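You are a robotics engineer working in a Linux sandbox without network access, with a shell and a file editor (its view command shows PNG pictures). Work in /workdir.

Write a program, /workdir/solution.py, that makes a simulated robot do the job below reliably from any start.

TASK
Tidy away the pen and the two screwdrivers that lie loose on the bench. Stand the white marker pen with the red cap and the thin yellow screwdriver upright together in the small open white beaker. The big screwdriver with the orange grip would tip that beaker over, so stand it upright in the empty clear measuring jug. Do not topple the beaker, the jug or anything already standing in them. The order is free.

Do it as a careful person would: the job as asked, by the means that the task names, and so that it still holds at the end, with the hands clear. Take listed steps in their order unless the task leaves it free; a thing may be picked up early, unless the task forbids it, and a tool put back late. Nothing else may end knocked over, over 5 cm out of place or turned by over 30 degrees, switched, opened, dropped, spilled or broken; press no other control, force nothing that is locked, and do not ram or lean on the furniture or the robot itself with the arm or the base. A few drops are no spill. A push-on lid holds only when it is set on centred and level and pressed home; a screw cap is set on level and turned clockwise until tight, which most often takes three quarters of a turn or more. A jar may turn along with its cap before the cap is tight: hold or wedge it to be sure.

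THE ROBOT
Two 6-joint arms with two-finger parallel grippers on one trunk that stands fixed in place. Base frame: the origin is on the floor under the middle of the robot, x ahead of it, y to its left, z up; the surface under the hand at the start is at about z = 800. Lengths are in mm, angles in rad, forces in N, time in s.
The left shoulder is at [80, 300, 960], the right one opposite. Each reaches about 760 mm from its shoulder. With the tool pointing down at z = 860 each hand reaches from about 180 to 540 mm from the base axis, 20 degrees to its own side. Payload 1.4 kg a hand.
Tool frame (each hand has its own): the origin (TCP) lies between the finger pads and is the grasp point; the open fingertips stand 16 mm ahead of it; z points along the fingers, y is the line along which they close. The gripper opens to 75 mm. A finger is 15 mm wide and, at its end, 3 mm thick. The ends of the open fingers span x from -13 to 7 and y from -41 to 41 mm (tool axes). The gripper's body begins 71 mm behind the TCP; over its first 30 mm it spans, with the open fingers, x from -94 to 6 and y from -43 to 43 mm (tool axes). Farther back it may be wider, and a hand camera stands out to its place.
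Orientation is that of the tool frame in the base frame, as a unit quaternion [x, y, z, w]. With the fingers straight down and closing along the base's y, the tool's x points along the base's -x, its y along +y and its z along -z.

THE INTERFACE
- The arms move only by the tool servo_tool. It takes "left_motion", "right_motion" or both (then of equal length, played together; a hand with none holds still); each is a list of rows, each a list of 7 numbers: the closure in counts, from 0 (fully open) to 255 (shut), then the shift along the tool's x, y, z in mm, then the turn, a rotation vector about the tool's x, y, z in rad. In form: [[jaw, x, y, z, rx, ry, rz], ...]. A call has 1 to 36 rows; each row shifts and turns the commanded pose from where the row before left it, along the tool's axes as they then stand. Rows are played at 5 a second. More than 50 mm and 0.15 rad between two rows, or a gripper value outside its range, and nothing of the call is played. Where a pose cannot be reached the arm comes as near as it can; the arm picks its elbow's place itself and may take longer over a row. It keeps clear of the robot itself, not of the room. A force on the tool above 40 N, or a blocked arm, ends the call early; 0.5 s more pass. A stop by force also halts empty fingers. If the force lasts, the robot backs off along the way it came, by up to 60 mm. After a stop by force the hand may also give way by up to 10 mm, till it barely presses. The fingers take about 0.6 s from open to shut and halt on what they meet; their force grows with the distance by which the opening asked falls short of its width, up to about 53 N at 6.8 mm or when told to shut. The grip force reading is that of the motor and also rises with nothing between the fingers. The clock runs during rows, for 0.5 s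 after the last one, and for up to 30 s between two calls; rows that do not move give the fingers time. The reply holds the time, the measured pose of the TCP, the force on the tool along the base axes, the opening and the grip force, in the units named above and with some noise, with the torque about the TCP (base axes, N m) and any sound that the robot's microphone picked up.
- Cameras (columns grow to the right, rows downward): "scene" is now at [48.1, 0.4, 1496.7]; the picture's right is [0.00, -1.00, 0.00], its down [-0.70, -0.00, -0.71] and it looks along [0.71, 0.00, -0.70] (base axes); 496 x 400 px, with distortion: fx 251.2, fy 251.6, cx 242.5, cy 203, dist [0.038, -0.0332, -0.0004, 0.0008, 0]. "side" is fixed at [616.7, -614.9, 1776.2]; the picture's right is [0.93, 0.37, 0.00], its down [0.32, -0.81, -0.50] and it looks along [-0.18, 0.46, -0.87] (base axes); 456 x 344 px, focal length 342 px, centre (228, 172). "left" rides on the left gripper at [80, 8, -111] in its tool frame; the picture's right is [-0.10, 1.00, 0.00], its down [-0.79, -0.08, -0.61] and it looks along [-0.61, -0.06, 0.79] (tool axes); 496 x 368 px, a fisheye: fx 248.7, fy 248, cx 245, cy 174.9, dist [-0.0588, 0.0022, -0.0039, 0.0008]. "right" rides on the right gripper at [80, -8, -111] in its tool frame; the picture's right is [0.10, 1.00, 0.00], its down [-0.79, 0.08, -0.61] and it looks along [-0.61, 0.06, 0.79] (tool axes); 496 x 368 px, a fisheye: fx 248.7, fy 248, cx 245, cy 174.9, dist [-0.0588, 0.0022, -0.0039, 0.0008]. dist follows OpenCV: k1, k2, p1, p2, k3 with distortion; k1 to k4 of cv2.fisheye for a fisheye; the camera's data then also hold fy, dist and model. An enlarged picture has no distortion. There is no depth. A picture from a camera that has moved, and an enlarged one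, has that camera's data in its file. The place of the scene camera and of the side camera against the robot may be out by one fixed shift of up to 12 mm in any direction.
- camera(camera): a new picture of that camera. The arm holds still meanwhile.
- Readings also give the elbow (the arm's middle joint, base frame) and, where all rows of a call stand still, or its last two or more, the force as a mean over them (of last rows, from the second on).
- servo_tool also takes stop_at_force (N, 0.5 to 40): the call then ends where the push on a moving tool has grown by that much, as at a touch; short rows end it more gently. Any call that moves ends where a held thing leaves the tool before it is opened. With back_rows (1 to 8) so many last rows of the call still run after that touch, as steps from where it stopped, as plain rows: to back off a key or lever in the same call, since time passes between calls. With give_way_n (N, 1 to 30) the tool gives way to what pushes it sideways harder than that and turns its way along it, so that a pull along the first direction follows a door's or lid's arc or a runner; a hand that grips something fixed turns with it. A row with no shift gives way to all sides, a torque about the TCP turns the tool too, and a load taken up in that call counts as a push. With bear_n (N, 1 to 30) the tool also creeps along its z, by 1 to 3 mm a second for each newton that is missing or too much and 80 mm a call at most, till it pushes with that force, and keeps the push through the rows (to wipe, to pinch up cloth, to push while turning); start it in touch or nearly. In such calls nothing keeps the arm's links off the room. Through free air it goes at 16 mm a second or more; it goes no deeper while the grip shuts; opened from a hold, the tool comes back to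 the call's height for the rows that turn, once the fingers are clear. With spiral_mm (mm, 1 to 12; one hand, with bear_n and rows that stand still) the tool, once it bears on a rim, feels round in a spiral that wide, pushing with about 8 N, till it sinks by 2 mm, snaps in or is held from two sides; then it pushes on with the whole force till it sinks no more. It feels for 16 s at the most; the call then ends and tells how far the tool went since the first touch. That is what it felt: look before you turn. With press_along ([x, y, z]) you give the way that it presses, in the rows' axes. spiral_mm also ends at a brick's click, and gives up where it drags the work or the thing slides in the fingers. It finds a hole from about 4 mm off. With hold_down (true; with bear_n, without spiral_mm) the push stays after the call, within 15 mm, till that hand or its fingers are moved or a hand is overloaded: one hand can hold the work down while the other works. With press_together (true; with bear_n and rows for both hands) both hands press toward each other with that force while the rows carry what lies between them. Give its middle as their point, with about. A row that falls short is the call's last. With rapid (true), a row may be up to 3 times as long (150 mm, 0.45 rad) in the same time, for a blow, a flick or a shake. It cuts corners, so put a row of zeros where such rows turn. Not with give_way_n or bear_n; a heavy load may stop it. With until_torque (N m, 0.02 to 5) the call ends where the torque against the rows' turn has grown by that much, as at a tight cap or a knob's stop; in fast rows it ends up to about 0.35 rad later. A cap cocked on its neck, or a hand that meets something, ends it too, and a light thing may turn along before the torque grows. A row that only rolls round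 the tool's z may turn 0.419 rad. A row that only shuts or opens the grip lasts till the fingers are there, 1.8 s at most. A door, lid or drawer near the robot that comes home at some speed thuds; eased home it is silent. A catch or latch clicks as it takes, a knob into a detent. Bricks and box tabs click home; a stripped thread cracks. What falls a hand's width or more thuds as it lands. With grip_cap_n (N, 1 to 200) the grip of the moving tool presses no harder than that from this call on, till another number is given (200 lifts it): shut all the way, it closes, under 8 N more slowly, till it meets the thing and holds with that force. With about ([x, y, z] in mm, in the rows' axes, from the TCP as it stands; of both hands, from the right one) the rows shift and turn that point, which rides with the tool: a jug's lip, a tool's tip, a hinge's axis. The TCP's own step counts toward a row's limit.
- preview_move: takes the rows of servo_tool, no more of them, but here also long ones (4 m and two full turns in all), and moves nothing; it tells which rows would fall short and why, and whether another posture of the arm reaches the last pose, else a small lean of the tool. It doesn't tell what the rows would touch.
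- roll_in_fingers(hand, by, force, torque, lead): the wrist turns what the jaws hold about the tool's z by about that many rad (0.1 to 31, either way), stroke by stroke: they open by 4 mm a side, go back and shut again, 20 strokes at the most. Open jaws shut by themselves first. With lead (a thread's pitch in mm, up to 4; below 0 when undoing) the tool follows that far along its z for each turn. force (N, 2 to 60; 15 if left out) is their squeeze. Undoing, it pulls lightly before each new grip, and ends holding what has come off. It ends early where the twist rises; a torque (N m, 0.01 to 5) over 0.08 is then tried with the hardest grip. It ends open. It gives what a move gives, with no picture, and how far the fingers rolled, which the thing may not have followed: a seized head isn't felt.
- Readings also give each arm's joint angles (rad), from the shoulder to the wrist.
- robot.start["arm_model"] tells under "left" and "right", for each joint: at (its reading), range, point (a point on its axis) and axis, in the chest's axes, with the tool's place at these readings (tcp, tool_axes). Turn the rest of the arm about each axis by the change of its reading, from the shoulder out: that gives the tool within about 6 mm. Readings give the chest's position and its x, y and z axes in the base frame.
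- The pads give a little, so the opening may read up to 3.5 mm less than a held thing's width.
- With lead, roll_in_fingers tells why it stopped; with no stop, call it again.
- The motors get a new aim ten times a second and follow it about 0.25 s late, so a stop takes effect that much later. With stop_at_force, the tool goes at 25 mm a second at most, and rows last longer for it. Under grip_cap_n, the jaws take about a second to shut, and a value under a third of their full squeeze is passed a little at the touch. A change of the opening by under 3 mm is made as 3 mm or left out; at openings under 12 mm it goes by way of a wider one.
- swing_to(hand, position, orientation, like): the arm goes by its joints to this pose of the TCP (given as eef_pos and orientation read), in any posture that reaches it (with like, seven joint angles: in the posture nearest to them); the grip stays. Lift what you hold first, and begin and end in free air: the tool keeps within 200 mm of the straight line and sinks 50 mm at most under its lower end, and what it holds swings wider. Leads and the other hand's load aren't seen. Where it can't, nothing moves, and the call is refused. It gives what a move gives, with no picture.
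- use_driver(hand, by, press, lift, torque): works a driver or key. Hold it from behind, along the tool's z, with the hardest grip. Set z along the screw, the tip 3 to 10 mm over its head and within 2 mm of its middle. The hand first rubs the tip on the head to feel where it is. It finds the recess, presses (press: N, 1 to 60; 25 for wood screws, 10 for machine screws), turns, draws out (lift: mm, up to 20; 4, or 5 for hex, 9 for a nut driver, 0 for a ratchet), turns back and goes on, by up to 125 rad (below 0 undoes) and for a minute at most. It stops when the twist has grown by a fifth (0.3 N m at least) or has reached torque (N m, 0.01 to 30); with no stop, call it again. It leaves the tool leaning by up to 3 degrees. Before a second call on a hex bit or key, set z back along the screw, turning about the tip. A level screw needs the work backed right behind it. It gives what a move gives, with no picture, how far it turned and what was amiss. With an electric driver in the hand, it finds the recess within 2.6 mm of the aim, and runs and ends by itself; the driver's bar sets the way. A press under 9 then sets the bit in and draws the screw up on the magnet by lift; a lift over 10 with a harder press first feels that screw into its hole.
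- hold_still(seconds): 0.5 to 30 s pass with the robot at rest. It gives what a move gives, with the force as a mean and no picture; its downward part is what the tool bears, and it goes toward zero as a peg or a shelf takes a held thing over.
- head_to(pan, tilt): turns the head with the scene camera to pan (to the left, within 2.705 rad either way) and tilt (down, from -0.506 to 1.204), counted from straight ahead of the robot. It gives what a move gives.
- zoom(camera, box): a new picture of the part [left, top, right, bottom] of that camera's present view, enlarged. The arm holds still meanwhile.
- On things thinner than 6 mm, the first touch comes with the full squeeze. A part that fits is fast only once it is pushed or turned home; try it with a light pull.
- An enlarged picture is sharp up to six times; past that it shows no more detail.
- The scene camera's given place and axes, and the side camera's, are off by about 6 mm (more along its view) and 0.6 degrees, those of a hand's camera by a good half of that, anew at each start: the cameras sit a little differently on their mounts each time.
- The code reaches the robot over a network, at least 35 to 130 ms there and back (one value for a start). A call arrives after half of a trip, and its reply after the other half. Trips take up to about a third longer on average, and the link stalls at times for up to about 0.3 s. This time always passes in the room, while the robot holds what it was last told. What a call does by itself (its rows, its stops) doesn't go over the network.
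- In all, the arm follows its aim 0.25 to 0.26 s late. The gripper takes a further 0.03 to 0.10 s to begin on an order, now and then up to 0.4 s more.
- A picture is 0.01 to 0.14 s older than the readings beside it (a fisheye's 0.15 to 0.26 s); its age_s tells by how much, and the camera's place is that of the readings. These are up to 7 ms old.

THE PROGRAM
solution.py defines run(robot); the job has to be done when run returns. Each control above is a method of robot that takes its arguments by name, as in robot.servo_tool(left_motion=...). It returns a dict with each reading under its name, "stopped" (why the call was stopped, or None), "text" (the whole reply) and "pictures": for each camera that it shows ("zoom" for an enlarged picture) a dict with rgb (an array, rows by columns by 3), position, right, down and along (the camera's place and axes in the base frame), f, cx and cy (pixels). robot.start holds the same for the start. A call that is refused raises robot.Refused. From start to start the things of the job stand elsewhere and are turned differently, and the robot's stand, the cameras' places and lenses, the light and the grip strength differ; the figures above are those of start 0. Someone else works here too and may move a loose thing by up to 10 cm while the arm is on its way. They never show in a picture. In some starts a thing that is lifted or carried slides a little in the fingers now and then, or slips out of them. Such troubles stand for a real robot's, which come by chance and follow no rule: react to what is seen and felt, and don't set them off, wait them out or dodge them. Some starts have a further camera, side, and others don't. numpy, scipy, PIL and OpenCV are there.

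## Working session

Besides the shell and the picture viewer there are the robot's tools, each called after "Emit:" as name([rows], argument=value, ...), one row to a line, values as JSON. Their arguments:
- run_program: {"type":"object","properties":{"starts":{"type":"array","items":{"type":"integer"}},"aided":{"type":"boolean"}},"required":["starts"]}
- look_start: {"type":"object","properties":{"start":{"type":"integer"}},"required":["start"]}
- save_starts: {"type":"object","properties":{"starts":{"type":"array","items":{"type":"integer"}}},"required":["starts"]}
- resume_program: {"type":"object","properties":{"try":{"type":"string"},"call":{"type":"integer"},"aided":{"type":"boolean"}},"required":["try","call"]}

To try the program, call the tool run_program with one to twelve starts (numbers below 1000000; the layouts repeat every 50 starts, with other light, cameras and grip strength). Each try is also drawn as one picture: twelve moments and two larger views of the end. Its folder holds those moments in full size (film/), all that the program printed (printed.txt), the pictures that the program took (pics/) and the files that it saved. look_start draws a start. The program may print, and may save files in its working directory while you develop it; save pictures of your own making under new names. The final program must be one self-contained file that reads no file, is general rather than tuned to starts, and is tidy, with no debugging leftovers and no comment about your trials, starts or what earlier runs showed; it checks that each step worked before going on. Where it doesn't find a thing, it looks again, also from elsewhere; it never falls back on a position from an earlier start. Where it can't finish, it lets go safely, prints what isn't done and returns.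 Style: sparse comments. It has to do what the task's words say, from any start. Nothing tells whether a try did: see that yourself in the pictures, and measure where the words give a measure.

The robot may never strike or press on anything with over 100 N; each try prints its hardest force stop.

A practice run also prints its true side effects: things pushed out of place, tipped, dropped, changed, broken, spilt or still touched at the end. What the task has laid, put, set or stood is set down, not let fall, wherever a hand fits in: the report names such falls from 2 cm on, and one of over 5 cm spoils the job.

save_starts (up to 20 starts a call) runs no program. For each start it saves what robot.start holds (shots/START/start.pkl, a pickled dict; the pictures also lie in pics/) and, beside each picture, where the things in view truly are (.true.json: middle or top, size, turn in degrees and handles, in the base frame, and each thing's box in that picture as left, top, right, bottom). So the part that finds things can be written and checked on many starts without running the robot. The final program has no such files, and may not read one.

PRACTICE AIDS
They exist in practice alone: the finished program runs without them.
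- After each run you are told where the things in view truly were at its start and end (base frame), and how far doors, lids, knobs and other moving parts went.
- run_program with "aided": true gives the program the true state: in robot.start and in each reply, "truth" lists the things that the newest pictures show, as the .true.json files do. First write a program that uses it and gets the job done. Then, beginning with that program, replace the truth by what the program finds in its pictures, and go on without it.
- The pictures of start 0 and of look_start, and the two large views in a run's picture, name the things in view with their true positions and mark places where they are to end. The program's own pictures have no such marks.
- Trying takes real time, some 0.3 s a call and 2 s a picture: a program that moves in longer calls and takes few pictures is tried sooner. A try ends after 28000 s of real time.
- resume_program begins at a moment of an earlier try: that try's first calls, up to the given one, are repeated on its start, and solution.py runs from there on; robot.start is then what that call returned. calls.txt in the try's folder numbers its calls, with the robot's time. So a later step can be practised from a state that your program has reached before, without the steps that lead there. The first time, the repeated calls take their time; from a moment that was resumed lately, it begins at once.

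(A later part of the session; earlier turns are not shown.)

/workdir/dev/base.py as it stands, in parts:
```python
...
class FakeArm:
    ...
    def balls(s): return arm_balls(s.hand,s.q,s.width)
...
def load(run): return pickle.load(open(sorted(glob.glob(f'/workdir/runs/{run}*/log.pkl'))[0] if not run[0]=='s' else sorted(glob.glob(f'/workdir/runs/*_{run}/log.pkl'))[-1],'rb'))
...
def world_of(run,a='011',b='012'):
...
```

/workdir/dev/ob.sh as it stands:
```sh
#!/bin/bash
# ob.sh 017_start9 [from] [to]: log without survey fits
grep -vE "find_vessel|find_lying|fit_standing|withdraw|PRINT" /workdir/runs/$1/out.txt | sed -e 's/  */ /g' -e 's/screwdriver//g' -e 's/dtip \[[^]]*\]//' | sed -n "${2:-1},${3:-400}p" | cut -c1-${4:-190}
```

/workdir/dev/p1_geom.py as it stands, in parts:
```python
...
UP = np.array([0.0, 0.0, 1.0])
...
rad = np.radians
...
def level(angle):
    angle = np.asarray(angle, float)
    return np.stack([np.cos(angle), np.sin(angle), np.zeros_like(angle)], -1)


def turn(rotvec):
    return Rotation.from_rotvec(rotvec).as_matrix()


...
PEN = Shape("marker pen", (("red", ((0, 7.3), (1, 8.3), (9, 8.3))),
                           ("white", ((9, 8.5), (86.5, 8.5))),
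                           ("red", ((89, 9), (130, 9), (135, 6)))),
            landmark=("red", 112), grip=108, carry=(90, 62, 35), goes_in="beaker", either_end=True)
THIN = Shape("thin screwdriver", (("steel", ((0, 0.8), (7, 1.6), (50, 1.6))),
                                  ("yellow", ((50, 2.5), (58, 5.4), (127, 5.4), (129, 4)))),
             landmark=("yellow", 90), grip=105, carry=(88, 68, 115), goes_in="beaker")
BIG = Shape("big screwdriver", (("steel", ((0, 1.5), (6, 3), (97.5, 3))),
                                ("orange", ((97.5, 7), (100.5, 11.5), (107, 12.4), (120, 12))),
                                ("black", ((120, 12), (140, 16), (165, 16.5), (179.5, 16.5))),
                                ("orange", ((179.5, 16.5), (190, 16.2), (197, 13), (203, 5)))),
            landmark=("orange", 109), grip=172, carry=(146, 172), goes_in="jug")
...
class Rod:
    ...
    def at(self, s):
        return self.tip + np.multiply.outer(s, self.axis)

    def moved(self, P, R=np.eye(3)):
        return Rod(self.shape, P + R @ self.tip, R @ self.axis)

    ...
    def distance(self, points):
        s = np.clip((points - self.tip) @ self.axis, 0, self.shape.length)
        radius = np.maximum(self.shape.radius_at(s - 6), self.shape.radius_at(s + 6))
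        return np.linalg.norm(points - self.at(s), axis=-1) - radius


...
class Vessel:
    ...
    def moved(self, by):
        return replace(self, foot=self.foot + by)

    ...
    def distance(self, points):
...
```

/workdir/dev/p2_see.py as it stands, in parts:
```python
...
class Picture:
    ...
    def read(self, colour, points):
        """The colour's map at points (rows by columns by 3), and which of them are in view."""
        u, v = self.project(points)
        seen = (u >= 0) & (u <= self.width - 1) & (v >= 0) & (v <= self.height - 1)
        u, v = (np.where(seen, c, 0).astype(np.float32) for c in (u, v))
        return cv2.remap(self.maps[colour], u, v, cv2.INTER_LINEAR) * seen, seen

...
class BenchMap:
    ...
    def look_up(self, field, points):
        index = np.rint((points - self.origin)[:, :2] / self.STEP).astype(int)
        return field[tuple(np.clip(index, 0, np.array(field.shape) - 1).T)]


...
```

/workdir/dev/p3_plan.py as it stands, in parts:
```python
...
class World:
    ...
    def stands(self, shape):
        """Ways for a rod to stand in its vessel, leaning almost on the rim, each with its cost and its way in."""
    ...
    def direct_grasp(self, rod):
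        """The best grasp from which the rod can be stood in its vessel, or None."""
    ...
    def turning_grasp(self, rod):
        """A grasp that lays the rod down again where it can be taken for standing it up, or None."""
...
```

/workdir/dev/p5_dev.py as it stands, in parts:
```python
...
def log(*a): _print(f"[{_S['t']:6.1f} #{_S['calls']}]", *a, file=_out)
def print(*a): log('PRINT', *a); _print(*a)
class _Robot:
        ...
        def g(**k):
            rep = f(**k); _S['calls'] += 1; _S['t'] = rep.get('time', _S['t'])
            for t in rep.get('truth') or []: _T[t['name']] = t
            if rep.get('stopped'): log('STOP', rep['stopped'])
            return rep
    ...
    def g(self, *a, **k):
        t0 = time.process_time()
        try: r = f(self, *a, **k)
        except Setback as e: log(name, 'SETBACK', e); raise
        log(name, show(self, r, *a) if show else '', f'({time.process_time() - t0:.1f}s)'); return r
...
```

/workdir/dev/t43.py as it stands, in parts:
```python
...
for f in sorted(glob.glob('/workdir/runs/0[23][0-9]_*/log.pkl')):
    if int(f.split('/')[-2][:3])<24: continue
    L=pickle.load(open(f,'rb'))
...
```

Emit:
run_program(starts=[45,95,145,43,93,37], aided=true)

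```text
start 45: the program ran to its end; ended at 529 s after 466 calls; force stops 0; side effects: none; picture: runs/034_start45/film.png
truly, at the start (base frame, mm): marker pen middle [688.0, 286.0, 809.0], turned -88.0 degrees; concentrate beaker middle [693.0, 106.0, 834.0], turned 1.0 degrees; precision driver middle [531.0, 286.0, 805.0], turned 33.0 degrees; cross screwdriver middle [564.0, -337.0, 815.0], turned 159.0 degrees; measuring jug middle [520.0, 41.0, 872.0], turned -86.0 degrees; meter probe middle [722.0, -238.0, 805.0], turned -90.0 degrees; meter probe middle [752.0, -238.0, 805.0], turned -90.0 degrees; probe lead middle [722.0, -95.0, 815.0]; lithium cell middle [780.0, -330.0, 812.0], turned -90.0 degrees; lithium cell middle [780.0, -364.0, 812.0], turned -90.0 degrees; cell tray middle [780.0, -365.0, 805.0], turned -90.0 degrees; servo motor middle [745.0, 485.0, 813.0], turned -55.0 degrees; lithium cell middle [780.0, -398.0, 812.0], turned -90.0 degrees; board brush middle [770.0, -465.0, 817.0], turned -10.0 degrees; probe lead middle [793.0, -199.0, 809.0]; multimeter dial middle [777.0, -100.0, 839.0], turned to 0.0 degrees (shut 0.0, open 120.0)
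truly, at the end (base frame, mm): marker pen middle [703.0, 92.0, 871.0], turned -89.0 degrees; concentrate beaker middle [701.0, 104.0, 834.0], turned 1.0 degrees; precision driver middle [706.0, 115.0, 863.0], turned -135.0 degrees; cross screwdriver middle [546.0, 45.0, 905.0], turned 146.0 degrees; measuring jug middle [520.0, 41.0, 872.0], turned -86.0 degrees
truly, parts that move: multimeter dial turns from 0 (shut) to 120 (open) degrees: 0 at the start, 0 to 0 on the way, 0 at the end; left robot wheel turns from 0 (shut) to 360 (open) degrees: -0 at the start, -0 to -0 on the way, -0 at the end; vice screw turns from 0 (shut) to 1800 (open) degrees: 0 at the start, 0 to 0 on the way, 0 at the end; robot power switch slides from 0 (shut) to 8 (open) mm: -0 at the start, -0 to -0 on the way, -0 at the end; vice jaw slides from 0 (shut) to 30 (open) mm: 0 at the start, 0 to 0 on the way, 0 at the end; test motor disc turns from 0 (shut) to 360 (open) degrees: -0 at the start, -0 to -0 on the way, -0 at the end
Setback: the marker pen is not where it was.
Done: the pen and the thin screwdriver stand in the beaker, the big screwdriver in the jug.

start 95: the program ran to its end; ended at 519 s after 450 calls; force stops 0; side effects: none; picture: runs/034_start95/film.png
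truly, at the start (base frame, mm): marker pen middle [688.0, 286.0, 809.0], turned -88.0 degrees; concentrate beaker middle [693.0, 106.0, 834.0], turned 1.0 degrees; precision driver middle [531.0, 286.0, 805.0], turned 33.0 degrees; cross screwdriver middle [564.0, -337.0, 815.0], turned 159.0 degrees; measuring jug middle [520.0, 41.0, 872.0], turned -86.0 degrees; meter probe middle [722.0, -238.0, 805.0], turned -90.0 degrees; meter probe middle [752.0, -238.0, 805.0], turned -90.0 degrees; lithium cell middle [780.0, -330.0, 812.0], turned -90.0 degrees; probe lead middle [722.0, -95.0, 815.0]; lithium cell middle [780.0, -364.0, 812.0], turned -90.0 degrees; cell tray middle [780.0, -365.0, 805.0], turned -90.0 degrees; servo motor middle [745.0, 485.0, 813.0], turned -55.0 degrees; lithium cell middle [780.0, -398.0, 812.0], turned -90.0 degrees; board brush middle [770.0, -465.0, 817.0], turned -10.0 degrees; probe lead middle [793.0, -199.0, 809.0]; multimeter dial middle [777.0, -100.0, 839.0], turned to 0.0 degrees (shut 0.0, open 120.0)
truly, at the end (base frame, mm): marker pen middle [699.0, 93.0, 871.0], turned -98.0 degrees; concentrate beaker middle [698.0, 105.0, 834.0], turned 1.0 degrees; precision driver middle [687.0, 101.0, 863.0], turned 44.0 degrees; cross screwdriver middle [549.0, 57.0, 906.0], turned -179.0 degrees; measuring jug middle [520.0, 41.0, 872.0], turned -85.0 degrees
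truly, parts that move: multimeter dial turns from 0 (shut) to 120 (open) degrees: 0 at the start, 0 to 0 on the way, 0 at the end; left robot wheel turns from 0 (shut) to 360 (open) degrees: -0 at the start, -0 to -0 on the way, -0 at the end; vice screw turns from 0 (shut) to 1800 (open) degrees: 0 at the start, 0 to 0 on the way, 0 at the end; vice jaw slides from 0 (shut) to 30 (open) mm: 0 at the start, 0 to 0 on the way, 0 at the end; robot power switch slides from 0 (shut) to 8 (open) mm: -0 at the start, -0 to -0 on the way, -0 at the end; test motor disc turns from 0 (shut) to 360 (open) degrees: -0 at the start, -0 to -0 on the way, -0 at the end
Done: the pen and the thin screwdriver stand in the beaker, the big screwdriver in the jug.

start 145: the program ran to its end; ended at 506 s after 468 calls; force stops 0; side effects: none; picture: runs/034_start145/film.png
truly, at the start (base frame, mm): marker pen middle [688.0, 286.0, 809.0], turned -88.0 degrees; concentrate beaker middle [693.0, 106.0, 834.0], turned 1.0 degrees; precision driver middle [531.0, 286.0, 805.0], turned 33.0 degrees; cross screwdriver middle [564.0, -337.0, 815.0], turned 159.0 degrees; measuring jug middle [520.0, 41.0, 872.0], turned -86.0 degrees; meter probe middle [722.0, -238.0, 805.0], turned -90.0 degrees; meter probe middle [752.0, -238.0, 805.0], turned -90.0 degrees; probe lead middle [722.0, -95.0, 815.0]; lithium cell middle [780.0, -330.0, 812.0], turned -90.0 degrees; lithium cell middle [780.0, -364.0, 812.0], turned -90.0 degrees; cell tray middle [780.0, -365.0, 805.0], turned -90.0 degrees; servo motor middle [745.0, 485.0, 813.0], turned -55.0 degrees; lithium cell middle [780.0, -398.0, 812.0], turned -90.0 degrees; board brush middle [770.0, -465.0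, 817.0], turned -10.0 degrees; probe lead middle [793.0, -199.0, 809.0]; multimeter dial middle [777.0, -100.0, 839.0], turned to 0.0 degrees (shut 0.0, open 120.0)
truly, at the end (base frame, mm): marker pen middle [692.0, 96.0, 870.0], turned -142.0 degrees; concentrate beaker middle [700.0, 106.0, 834.0], turned -1.0 degrees; precision driver middle [711.0, 113.0, 863.0], turned -173.0 degrees; cross screwdriver middle [546.0, 46.0, 905.0], turned 155.0 degrees; measuring jug middle [520.0, 41.0, 872.0], turned -86.0 degrees
truly, parts that move: multimeter dial turns from 0 (shut) to 120 (open) degrees: 0 at the start, 0 to 0 on the way, 0 at the end; left robot wheel turns from 0 (shut) to 360 (open) degrees: -0 at the start, -0 to -0 on the way, -0 at the end; vice screw turns from 0 (shut) to 1800 (open) degrees: 0 at the start, 0 to 0 on the way, 0 at the end; vice jaw slides from 0 (shut) to 30 (open) mm: 0 at the start, 0 to 0 on the way, 0 at the end; robot power switch slides from 0 (shut) to 8 (open) mm: -0 at the start, -0 to -0 on the way, -0 at the end; test motor disc turns from 0 (shut) to 360 (open) degrees: -0 at the start, -0 to -0 on the way, -0 at the end
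Setback: the marker pen is not where it was.
Done: the pen and the thin screwdriver stand in the beaker, the big screwdriver in the jug.

start 43: the program ran to its end; ended at 406 s after 360 calls; force stops 0; side effects: none; picture: runs/034_start43/film.png
truly, at the start (base frame, mm): marker pen middle [499.0, 220.0, 809.0], turned -120.0 degrees; concentrate beaker middle [462.0, 89.0, 834.0], turned -131.0 degrees; precision driver middle [376.0, 281.0, 805.0], turned -89.0 degrees; cross screwdriver middle [482.0, -311.0, 815.0], turned 26.0 degrees; measuring jug middle [448.0, -84.0, 872.0], turned -6.0 degrees; meter probe middle [622.0, -338.0, 805.0], turned -90.0 degrees; probe lead middle [622.0, -195.0, 815.0]; meter probe middle [652.0, -338.0, 805.0], turned -90.0 degrees; servo motor middle [645.0, 385.0, 813.0], turned -55.0 degrees; multimeter dial middle [677.0, -200.0, 839.0], turned to 0.0 degrees (shut 0.0, open 120.0); probe lead middle [693.0, -299.0, 809.0]; multimeter middle [689.0, -200.0, 820.0], turned -90.0 degrees; lithium cell middle [680.0, -430.0, 812.0], turned -90.0 degrees; vice screw middle [670.0, 451.0, 822.0], turned to 0.0 degrees (shut 0.0, open 1800.0); lithium cell middle [680.0, -464.0, 812.0], turned -90.0 degrees; cell tray middle [680.0, -465.0, 805.0], turned -90.0 degrees
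truly, at the end (base frame, mm): marker pen middle [475.0, 73.0, 872.0], turned -82.0 degrees; concentrate beaker middle [472.0, 84.0, 834.0], turned -132.0 degrees; precision driver middle [482.0, 91.0, 863.0], turned -164.0 degrees; cross screwdriver middle [455.0, -67.0, 904.0], turned -159.0 degrees; measuring jug middle [448.0, -84.0, 872.0], turned -6.0 degrees; screen cloth middle [477.0, 853.0, 801.0], its own corners [[361.0, 962.0, 801.0], [367.0, 744.0, 802.0], [587.0, 749.0, 801.0], [581.0, 967.0, 801.0]], 100% lying open
truly, parts that move: multimeter dial turns from 0 (shut) to 120 (open) degrees: 0 at the start, 0 to 0 on the way, 0 at the end; vice screw turns from 0 (shut) to 1800 (open) degrees: 0 at the start, 0 to 0 on the way, 0 at the end; test motor disc turns from 0 (shut) to 360 (open) degrees: -0 at the start, -0 to -0 on the way, -0 at the end; left robot wheel turns from 0 (shut) to 360 (open) degrees: -0 at the start, -0 to -0 on the way, -0 at the end; vice jaw slides from 0 (shut) to 30 (open) mm: 0 at the start, 0 to 0 on the way, 0 at the end; robot power switch slides from 0 (shut) to 8 (open) mm: -0 at the start, -0 to -0 on the way, -0 at the end
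Setback: the marker pen is not where it was.
Done: the pen and the thin screwdriver stand in the beaker, the big screwdriver in the jug.

start 93: the program ran to its end; ended at 371 s after 350 calls; force stops 0; side effects: none; picture: runs/034_start93/film.png
truly, at the start (base frame, mm): marker pen middle [499.0, 220.0, 809.0], turned -120.0 degrees; concentrate beaker middle [462.0, 89.0, 834.0], turned -131.0 degrees; precision driver middle [376.0, 281.0, 805.0], turned -89.0 degrees; cross screwdriver middle [482.0, -311.0, 815.0], turned 26.0 degrees; measuring jug middle [448.0, -84.0, 872.0], turned -6.0 degrees; meter probe middle [622.0, -338.0, 805.0], turned -90.0 degrees; probe lead middle [622.0, -195.0, 815.0]; meter probe middle [652.0, -338.0, 805.0], turned -90.0 degrees; servo motor middle [645.0, 385.0, 813.0], turned -55.0 degrees; multimeter dial middle [677.0, -200.0, 839.0], turned to 0.0 degrees (shut 0.0, open 120.0); probe lead middle [693.0, -299.0, 809.0]; multimeter middle [689.0, -200.0, 820.0], turned -90.0 degrees; vice screw middle [670.0, 451.0, 822.0], turned to 0.0 degrees (shut 0.0, open 1800.0); lithium cell middle [680.0, -430.0, 812.0], turned -90.0 degrees; lithium cell middle [680.0, -464.0, 812.0], turned -90.0 degrees; cell tray middle [680.0, -465.0, 805.0], turned -90.0 degrees
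truly, at the end (base frame, mm): marker pen middle [471.0, 76.0, 872.0], turned 100.0 degrees; concentrate beaker middle [467.0, 88.0, 834.0], turned -132.0 degrees; precision driver middle [479.0, 92.0, 863.0], turned 174.0 degrees; cross screwdriver middle [460.0, -79.0, 904.0], turned 176.0 degrees; measuring jug middle [448.0, -84.0, 872.0], turned -6.0 degrees; screen cloth middle [477.0, 853.0, 801.0], its own corners [[361.0, 962.0, 801.0], [367.0, 744.0, 802.0], [587.0, 749.0, 801.0], [581.0, 967.0, 801.0]], 100% lying open
truly, parts that move: multimeter dial turns from 0 (shut) to 120 (open) degrees: 0 at the start, 0 to 0 on the way, 0 at the end; vice screw turns from 0 (shut) to 1800 (open) degrees: 0 at the start, 0 to 0 on the way, 0 at the end; test motor disc turns from 0 (shut) to 360 (open) degrees: -0 at the start, -0 to -0 on the way, -0 at the end; left robot wheel turns from 0 (shut) to 360 (open) degrees: -0 at the start, -0 to -0 on the way, -0 at the end; vice jaw slides from 0 (shut) to 30 (open) mm: 0 at the start, 0 to 0 on the way, 0 at the end; robot power switch slides from 0 (shut) to 8 (open) mm: -0 at the start, -0 to -0 on the way, -0 at the end
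Done: the pen and the thin screwdriver stand in the beaker, the big screwdriver in the jug.

start 37: the program ran to its end; ended at 500 s after 471 calls; force stops 0; side effects: none; picture: runs/034_start37/film.png
truly, at the start (base frame, mm): marker pen middle [599.0, 190.0, 809.0], turned -17.0 degrees; concentrate beaker middle [627.0, 100.0, 834.0], turned 115.0 degrees; precision driver middle [576.0, 335.0, 805.0], turned 73.0 degrees; cross screwdriver middle [528.0, -251.0, 815.0], turned -175.0 degrees; measuring jug middle [554.0, -62.0, 872.0], turned -5.0 degrees; meter probe middle [672.0, -338.0, 805.0], turned -90.0 degrees; probe lead middle [672.0, -195.0, 815.0]; meter probe middle [702.0, -338.0, 805.0], turned -90.0 degrees; servo motor middle [695.0, 385.0, 813.0], turned -55.0 degrees; multimeter dial middle [727.0, -200.0, 839.0], turned to 0.0 degrees (shut 0.0, open 120.0); probe lead middle [743.0, -299.0, 809.0]; vice screw middle [720.0, 451.0, 822.0], turned to 0.0 degrees (shut 0.0, open 1800.0); lithium cell middle [730.0, -430.0, 812.0], turned -90.0 degrees; multimeter middle [739.0, -200.0, 820.0], turned -90.0 degrees; lithium cell middle [730.0, -464.0, 812.0], turned -90.0 degrees; cell tray middle [730.0, -465.0, 805.0], turned -90.0 degrees
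truly, at the end (base frame, mm): marker pen middle [631.0, 85.0, 871.0], turned -108.0 degrees; concentrate beaker middle [633.0, 98.0, 834.0], turned 115.0 degrees; precision driver middle [644.0, 103.0, 863.0], turned -175.0 degrees; cross screwdriver middle [565.0, -43.0, 906.0], turned -153.0 degrees; measuring jug middle [554.0, -62.0, 872.0], turned -5.0 degrees
truly, parts that move: multimeter dial turns from 0 (shut) to 120 (open) degrees: 0 at the start, 0 to 0 on the way, 0 at the end; vice screw turns from 0 (shut) to 1800 (open) degrees: 0 at the start, 0 to 0 on the way, 0 at the end; left robot wheel turns from 0 (shut) to 360 (open) degrees: -0 at the start, -0 to -0 on the way, -0 at the end; vice jaw slides from 0 (shut) to 30 (open) mm: 0 at the start, 0 to 0 on the way, 0 at the end; robot power switch slides from 0 (shut) to 8 (open) mm: -0 at the start, -0 to -0 on the way, -0 at the end; test motor disc turns from 0 (shut) to 360 (open) degrees: -0 at the start, -0 to -0 on the way, -0 at the end
Done: the pen and the thin screwdriver stand in the beaker, the big screwdriver in the jug.
```

```bash
cd /workdir/dev; for s in 45 95 145 37; do ./ob.sh 034_start$s 1 400 130 | grep -E -A40 "dip ([5-9]|1[0-9])\." | grep -E "choose_grasp|descend|reach_down|pick|see_in_hand" | head -7 | cut -c1-120; echo; done | head -34; grep -h SETBACK ../runs/034_*/out.txt | cut -c1-120; sed -i 's/\[:3\])<24/[:3])<34/' t43.py; python t43.py
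```

```text
[ 13.4 #15] choose_grasp marker pen left turned=True slant 0 dip 7.5 cost 4.22 later 2.66 lay [536.9 430.9 819.4] (4.7s)
[ 40.1 #30] choose_grasp marker pen left turned=False slant 0 dip 7.5 cost 3.19 later 2.54 lay [560.5 462. 819.4] (5.1s)
[ 73.9 #53] descend height -3.4 off [ 1. 0.6 -3.4] lag [ -2.5 -1.2 -17.8] (0.0s)
[ 74.6 #55] reach_down marker pen q 0.85 d [ 1.6 1.1 -3.8] ang 0.7 err [-2.5 0.2 -2.6] #26
[ 81.4 #61] see_in_hand marker pen q 0.77 d [-4.5 -0.7 -2.5] ang 0.5 err [-3.7 2. 2.7] #27
[ 81.4 #61] pick pinch 92.0 at [ 0. -5.2 11.5] axis [-1.0, -0.01, -0.0] w 16.6 (0.3s)
[ 84.7 #64] see_in_hand marker pen q 0.79 d [0.4 0.7 0.2] ang 0.4 err [-3.5 3.2 2.8] #28

[ 13.8 #15] choose_grasp marker pen left turned=True slant 0 dip 7.5 cost 3.19 later 2.38 lay [527.3 425.9 819.4] (4.2s)
[ 42.1 #31] descend height -2.0 off [ 1.1 0.2 -2. ] lag [ -2.4 -2.8 -16.7] (0.0s)
[ 42.9 #33] reach_down marker pen q 0.70 d [-0.1 -0.3 -0.3] ang 0.5 err [ 5.2 -1.7 1.4] #13
[ 50.2 #39] see_in_hand marker pen q 0.51 d [ 2.1 -3.4 1.2] ang 0.7 err [ 2.1 -5.6 5.6] #14
[ 50.2 #39] pick pinch 48.6 at [ 0. -2.4 12.1] axis [-1.0, -0.01, -0.0] w 16.2 (0.3s)
[ 54.8 #42] see_in_hand marker pen q 0.67 d [ 0. -1.5 -0. ] ang 0.8 err [ 2.3 -2.3 5. ] #15
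[ 62.5 #50] descend height 3.4 off [3.4 0.4 3.4] lag [ -4.2 -1.9 -13.1] (0.0s)

[ 13.4 #15] choose_grasp marker pen left turned=True slant 0 dip 7.5 cost 3.25 later 2.47 lay [529.5 438.3 819.4] (4.5s)
[ 50.3 #44] descend height -5.1 off [ 1.2 0.1 -5.1] lag [ -2.2 1.4 -17.1] (0.0s)
[ 51.1 #46] reach_down marker pen q 0.73 d [-0.4 1.6 2.1] ang 0.9 err [ 0.2 -6. 3.5] #15
[ 57.8 #52] see_in_hand marker pen q 0.66 d [ 0. -0.6 0. ] ang 0.1 err [ 1.4 -5.9 3.7] #16
[ 57.8 #52] pick pinch 42.5 at [ 0. -0. 12.6] axis [-1.0, -0.0, -0.01] w 16.6 (0.3s)
[ 62.1 #55] see_in_hand marker pen q 0.67 d [-0. -0.1 -0. ] ang 0.4 err [ 1.6 -3.8 3.5] #17
[ 68.9 #63] descend height 2.1 off [2.7 0. 2.1] lag [ -4.6 -0.2 -11.8] (0.0s)


[  93.1 #78] come_over SETBACK the marker pen is not where it was
[  28.9 #21] come_over SETBACK the marker pen is not where it was
[  32.6 #21] come_over SETBACK the marker pen is not where it was
pen  42 65 free        22 aim q [0.55, 0.56] xy [4.  5.1 5.2] z [1.9 2.2 2.6] slope 16.0
pen  42 65 through jug 10 aim q [0.52, 0.55] xy [3.5 5.8 8. ] z [2.6 3.4 4.3] slope 25.0
pen  65 120 through jug 16 aim q [0.66, 0.69] xy [1.6 1.9 2. ] z [1.2 2.1 2.4] slope 35.0
thin 42 65 free        20 aim q [0.52, 0.55] xy [2.  2.6 3.7] z [1.8 3.  3.3] slope 16.0
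thin 42 65 through jug 10 aim q [0.44, 0.46] xy [3.5 6.8 6.9] z [0.4 0.7 0.8] slope 25.0
thin 65 120 through jug 16 aim q [0.61, 0.63] xy [1.1 1.9 2. ] z [1.4 2.2 2.5] slope 35.0
```

```bash
cd /workdir/dev; cat > t48.py <<'EOF'
exec(open('/workdir/dev/base.py').read())
seen=set(); n=0
for f in sorted(glob.glob('/workdir/runs/0[123][0-9]_*/log.pkl')):
    try: L=pickle.load(open(f,'rb'))
    except Exception: continue
    s=f.split('/')[-2][9:]
    if s in seen or not L or not L[0]['truth']: continue
    seen.add(s); prev={}
    for e in L:
        held={h for h,a in e.get('arms',{}).items() if a[2]<36}
        for k,t in e['truth'].items():
            if k in ('marker pen','precision driver','cross screwdriver','concentrate beaker','measuring jug'):
                c=np.array(t['centre'])
                if k in prev and prev[k] is not None:
                    p,y=prev[k]
                    if abs(c[2]-p[2])>3: prev[k]=None; continue
                    if np.linalg.norm(c-p)>20: print(s,k[:5],p[:2].round().astype(int).tolist(),(c-p)[:2].round().astype(int).tolist(),round(t['yaw']-y),end=' | '); n+=1
                if k not in prev or prev[k] is not None: prev[k]=c,t['yaw']
print(n,len(seen))
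EOF
python t48.py; sed -n 1,40p feas.py | cut -c1-200; ls ../shots | tr '\n' ' '
```

```text
13 preci [431, 391] [11, -60] 0 | 2 preci [423, 170] [90, 23] 9 | 5 marke [378, 272] [59, 69] 3 | 0 marke [589, 260] [49, 76] 0 | 3 preci [453, 423] [48, -45] 8 | 10 preci [379, 260] [8, -52] 0 | 12 marke [612, 263] [17, 71] 0 | 14 preci [384, 91] [35, -66] 0 | 17 marke [507, 252] [51, -47] 7 | 19 marke [543, 258] [46, -48] 0 | 20 preci [449, 374] [10, 55] 0 | 26 marke [605, 225] [-56, -32] -13 | 27 preci [460, 193] [96, -5] 1 | 29 measu [522, 0] [-61, -10] -1 | 136 marke [588, 250] [20, 79] -2 | 1021 measu [495, -126] [-2, 73] 2 | 120 marke [519, 409] [2, -53] 0 | 1101 marke [542, 232] [27, -1] -1 | 1110 cross [506, -425] [-47, -88] -10 | 1113 marke [505, 208] [-58, 22] 1 | 1140 marke [545, 228] [15, 85] 1 | 45 marke [688, 286] [-16, 69] -1 | 22 63
import sys; sys.path.insert(0,'/workdir/dev')
from lib import *; from tab import truth
d=pickle.load(open('/workdir/shots/3/start.pkl','rb'))
for r in [d]+pickle.load(open('/workdir/runs/003_start0/log.pkl','rb'))[:1]:
  for h in SIDE:
    P,R=pose(r,h); q=joints(r,h); P2,R2=fk(h,q)
    print(h,np.round(P2-P,1),np.round(Rot.from_matrix(R2@R.T).as_rotvec(),4),np.round(ik(h,P,R)-q,3))
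rng=np.random.default_rng(0)
for i in range(3):
    q=np.array([0,.5,1.5,.5,1.5,0])+rng.uniform(-.8,.8,6); m=d['arm_model']['right']
    P=np.array(m['tcp']); R=np.array(m['tool_axes']).T; qq=np.insert(q,2,0)
    for j in range(6,-1,-1):
        Q=Rot.from_rotvec(np.array(m['axis'][j])*(qq[j]-m['at'][j])).as_matrix(); P=Q@(P-m['point'][j])+m['point'][j]; R=Q@R
    P2,R2=fk('right',q); print(np.round(P2-P-[0,0,960],1),np.abs(R-R2).max().round(4), np.abs(ik('right',P2,R2)-q).max().round(5))
rad=np.radians
for s in range(30):
    T=truth(s); out=f'{s:2d} '
    for n,hand,cont,off,zp in(('marker pen','left','concentrate beaker',30,905),('precision driver','left','concentrate beaker',35,905),('cross screwdriver','right','measuring jug',70,985)):
        t=T[n]; y=rad(t['yaw']); d0=np.array([np.cos(y),np.sin(y),0]); out+=' | '
        for a in (30,-30):
            best=None
            for dd in ([d0,-d0] if n=='marker pen' else [d0]):
                for b in (0,5,-5,10,-10,15,-15,20,-20,25,-25,30,-30):
                    R=grasp_R(dd,rad(a),rad(b)); P=np.array(t['centre'])-dd*off+[0,0,8]
                    if margin(ik(hand,P,R))>0.1 and margin(ik(hand,P+[0,0,60],R))>0.05:
                        if best is None or abs(b)<abs(best): best=b
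                        break
            C=np.array(T[cont]['centre']); C[2]=zp
            azs=[az for az in range(-180,180,5) if min(margin(ik(hand,C+[0,0,k],place_R(rad(az),rad(a)))) for k in (0,85 if zp<950 else 160))>0.1]
            out+=f"{'B' if a>0 else 'A'}:{str(best):4s} "+(f'[{min(azs):4d},{max(azs):4d}] ' if azs else '[---------] ') if n!='precision driver' else f"{'B' if a>0 else 'A'}:{str(best):4s} "
    print(out)
0 1 10 1000 1001 1002 1003 1004 1005 1006 1007 1008 1009 1010 1011 1012 1013 1014 1015 1016 1017 1018 1019 1020 1021 1022 1023 1024 1025 1026 1027 1028 1029 1030 1031 1032 1033 1034 1035 1036 1037 1038 11 118 12 13 14 15 16 17 18 19 2 20 21 22 23 24 25 26 27 28 29 3 4 5 6 7 8 9 
```

```bash
cd /workdir/dev; cat > t49.py <<'EOF'
exec(open('/workdir/dev/base.py').read())
from multiprocessing import Pool
import re,os
runs={}
for d in sorted(glob.glob('/workdir/runs/0[123][0-9]_*')):
    if os.path.exists(d+'/pics/011_zoom.png') and os.path.exists(d+'/pics/012_zoom.png') and int(d.split('/')[-1][:3])>=17: runs[int(d.split('start')[1])%50]=d.split('/')[-1]
def scan(item):
    k,run=item; rng=np.random.default_rng(k); out=[]
    try: w0=world_of(run)
    except Exception as e: return [(k,'world',str(e))]
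    if len(w0.rods)<3: return [(k,'world','rods')]
    for name in (PEN.name,PEN.name,THIN.name,THIN.name,BIG.name):
        w=copy(w0); w.rods=dict(w0.rods); w.vessels=dict(w0.vessels); b=w.vessels['beaker']
        if name!=PEN.name: w.rods[PEN.name]=w.stands(PEN)[0][1]
        if name==BIG.name: w.rods[THIN.name]=w.stands(THIN)[0][1]
        r=w.rods[name]; mid=r.at(r.shape.length/2)
        for _ in range(200):
            by=rng.uniform(50,100)*level(rng.uniform(0,6.3)); S=turn(rad(rng.uniform(-15,15))*UP); m=r.moved(mid+by-S@mid,S); c,rr=m.balls()
            others=[t for n,t in {**w.rods,**w.vessels}.items() if n!=name]
            if (w.bench.look_up(w.bench.to_anything,c)-rr).min()>10 and min((t.distance(c)-rr).min() for t in others)>15 and (mid+by)[0]<705: break
        else: continue
        w.rods[name]=m; g=w.direct_grasp(m); kind='direct'
        if g is None or g.total>3:
            o=w.turning_grasp(m)
            if o and (g is None or o.total+1<g.total): g,kind=o,'turn'
        out.append((k,name[:4],(mid+by)[:2].round().tolist(),round(np.degrees(np.arctan2(m.axis[1],m.axis[0]))),round(float(min((t.distance(c)-rr).min() for t in others))),g and (kind,round(g.cost,1),round(g.later_cost,1),round(g.dip,1))))
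        if g is None or g.cost>5: pickle.dump((w.rods,w.vessels,run,name),open(f'tmp/hard_{k}_{len(out)}.pkl','wb'))
    return out
print(len(runs),flush=True)
with Pool(2) as p: R=[c for o in p.map(scan,sorted(runs.items()),1) for c in o]
print(len(R))
for c in R:
    if c[1]=='world' or c[-1] is None or c[-1][1]>5 or c[-1][2]>7: print(*c)
EOF
time python t49.py 2>&1 | sed 's/np.float64//g'
```

```text
45
225
23 thin [467.0, 170.0] 171 68 ('turn', (0.0), (7.5), (0.0))
real	7m38.270s
user	14m57.784s
sys	0m2.135s
```

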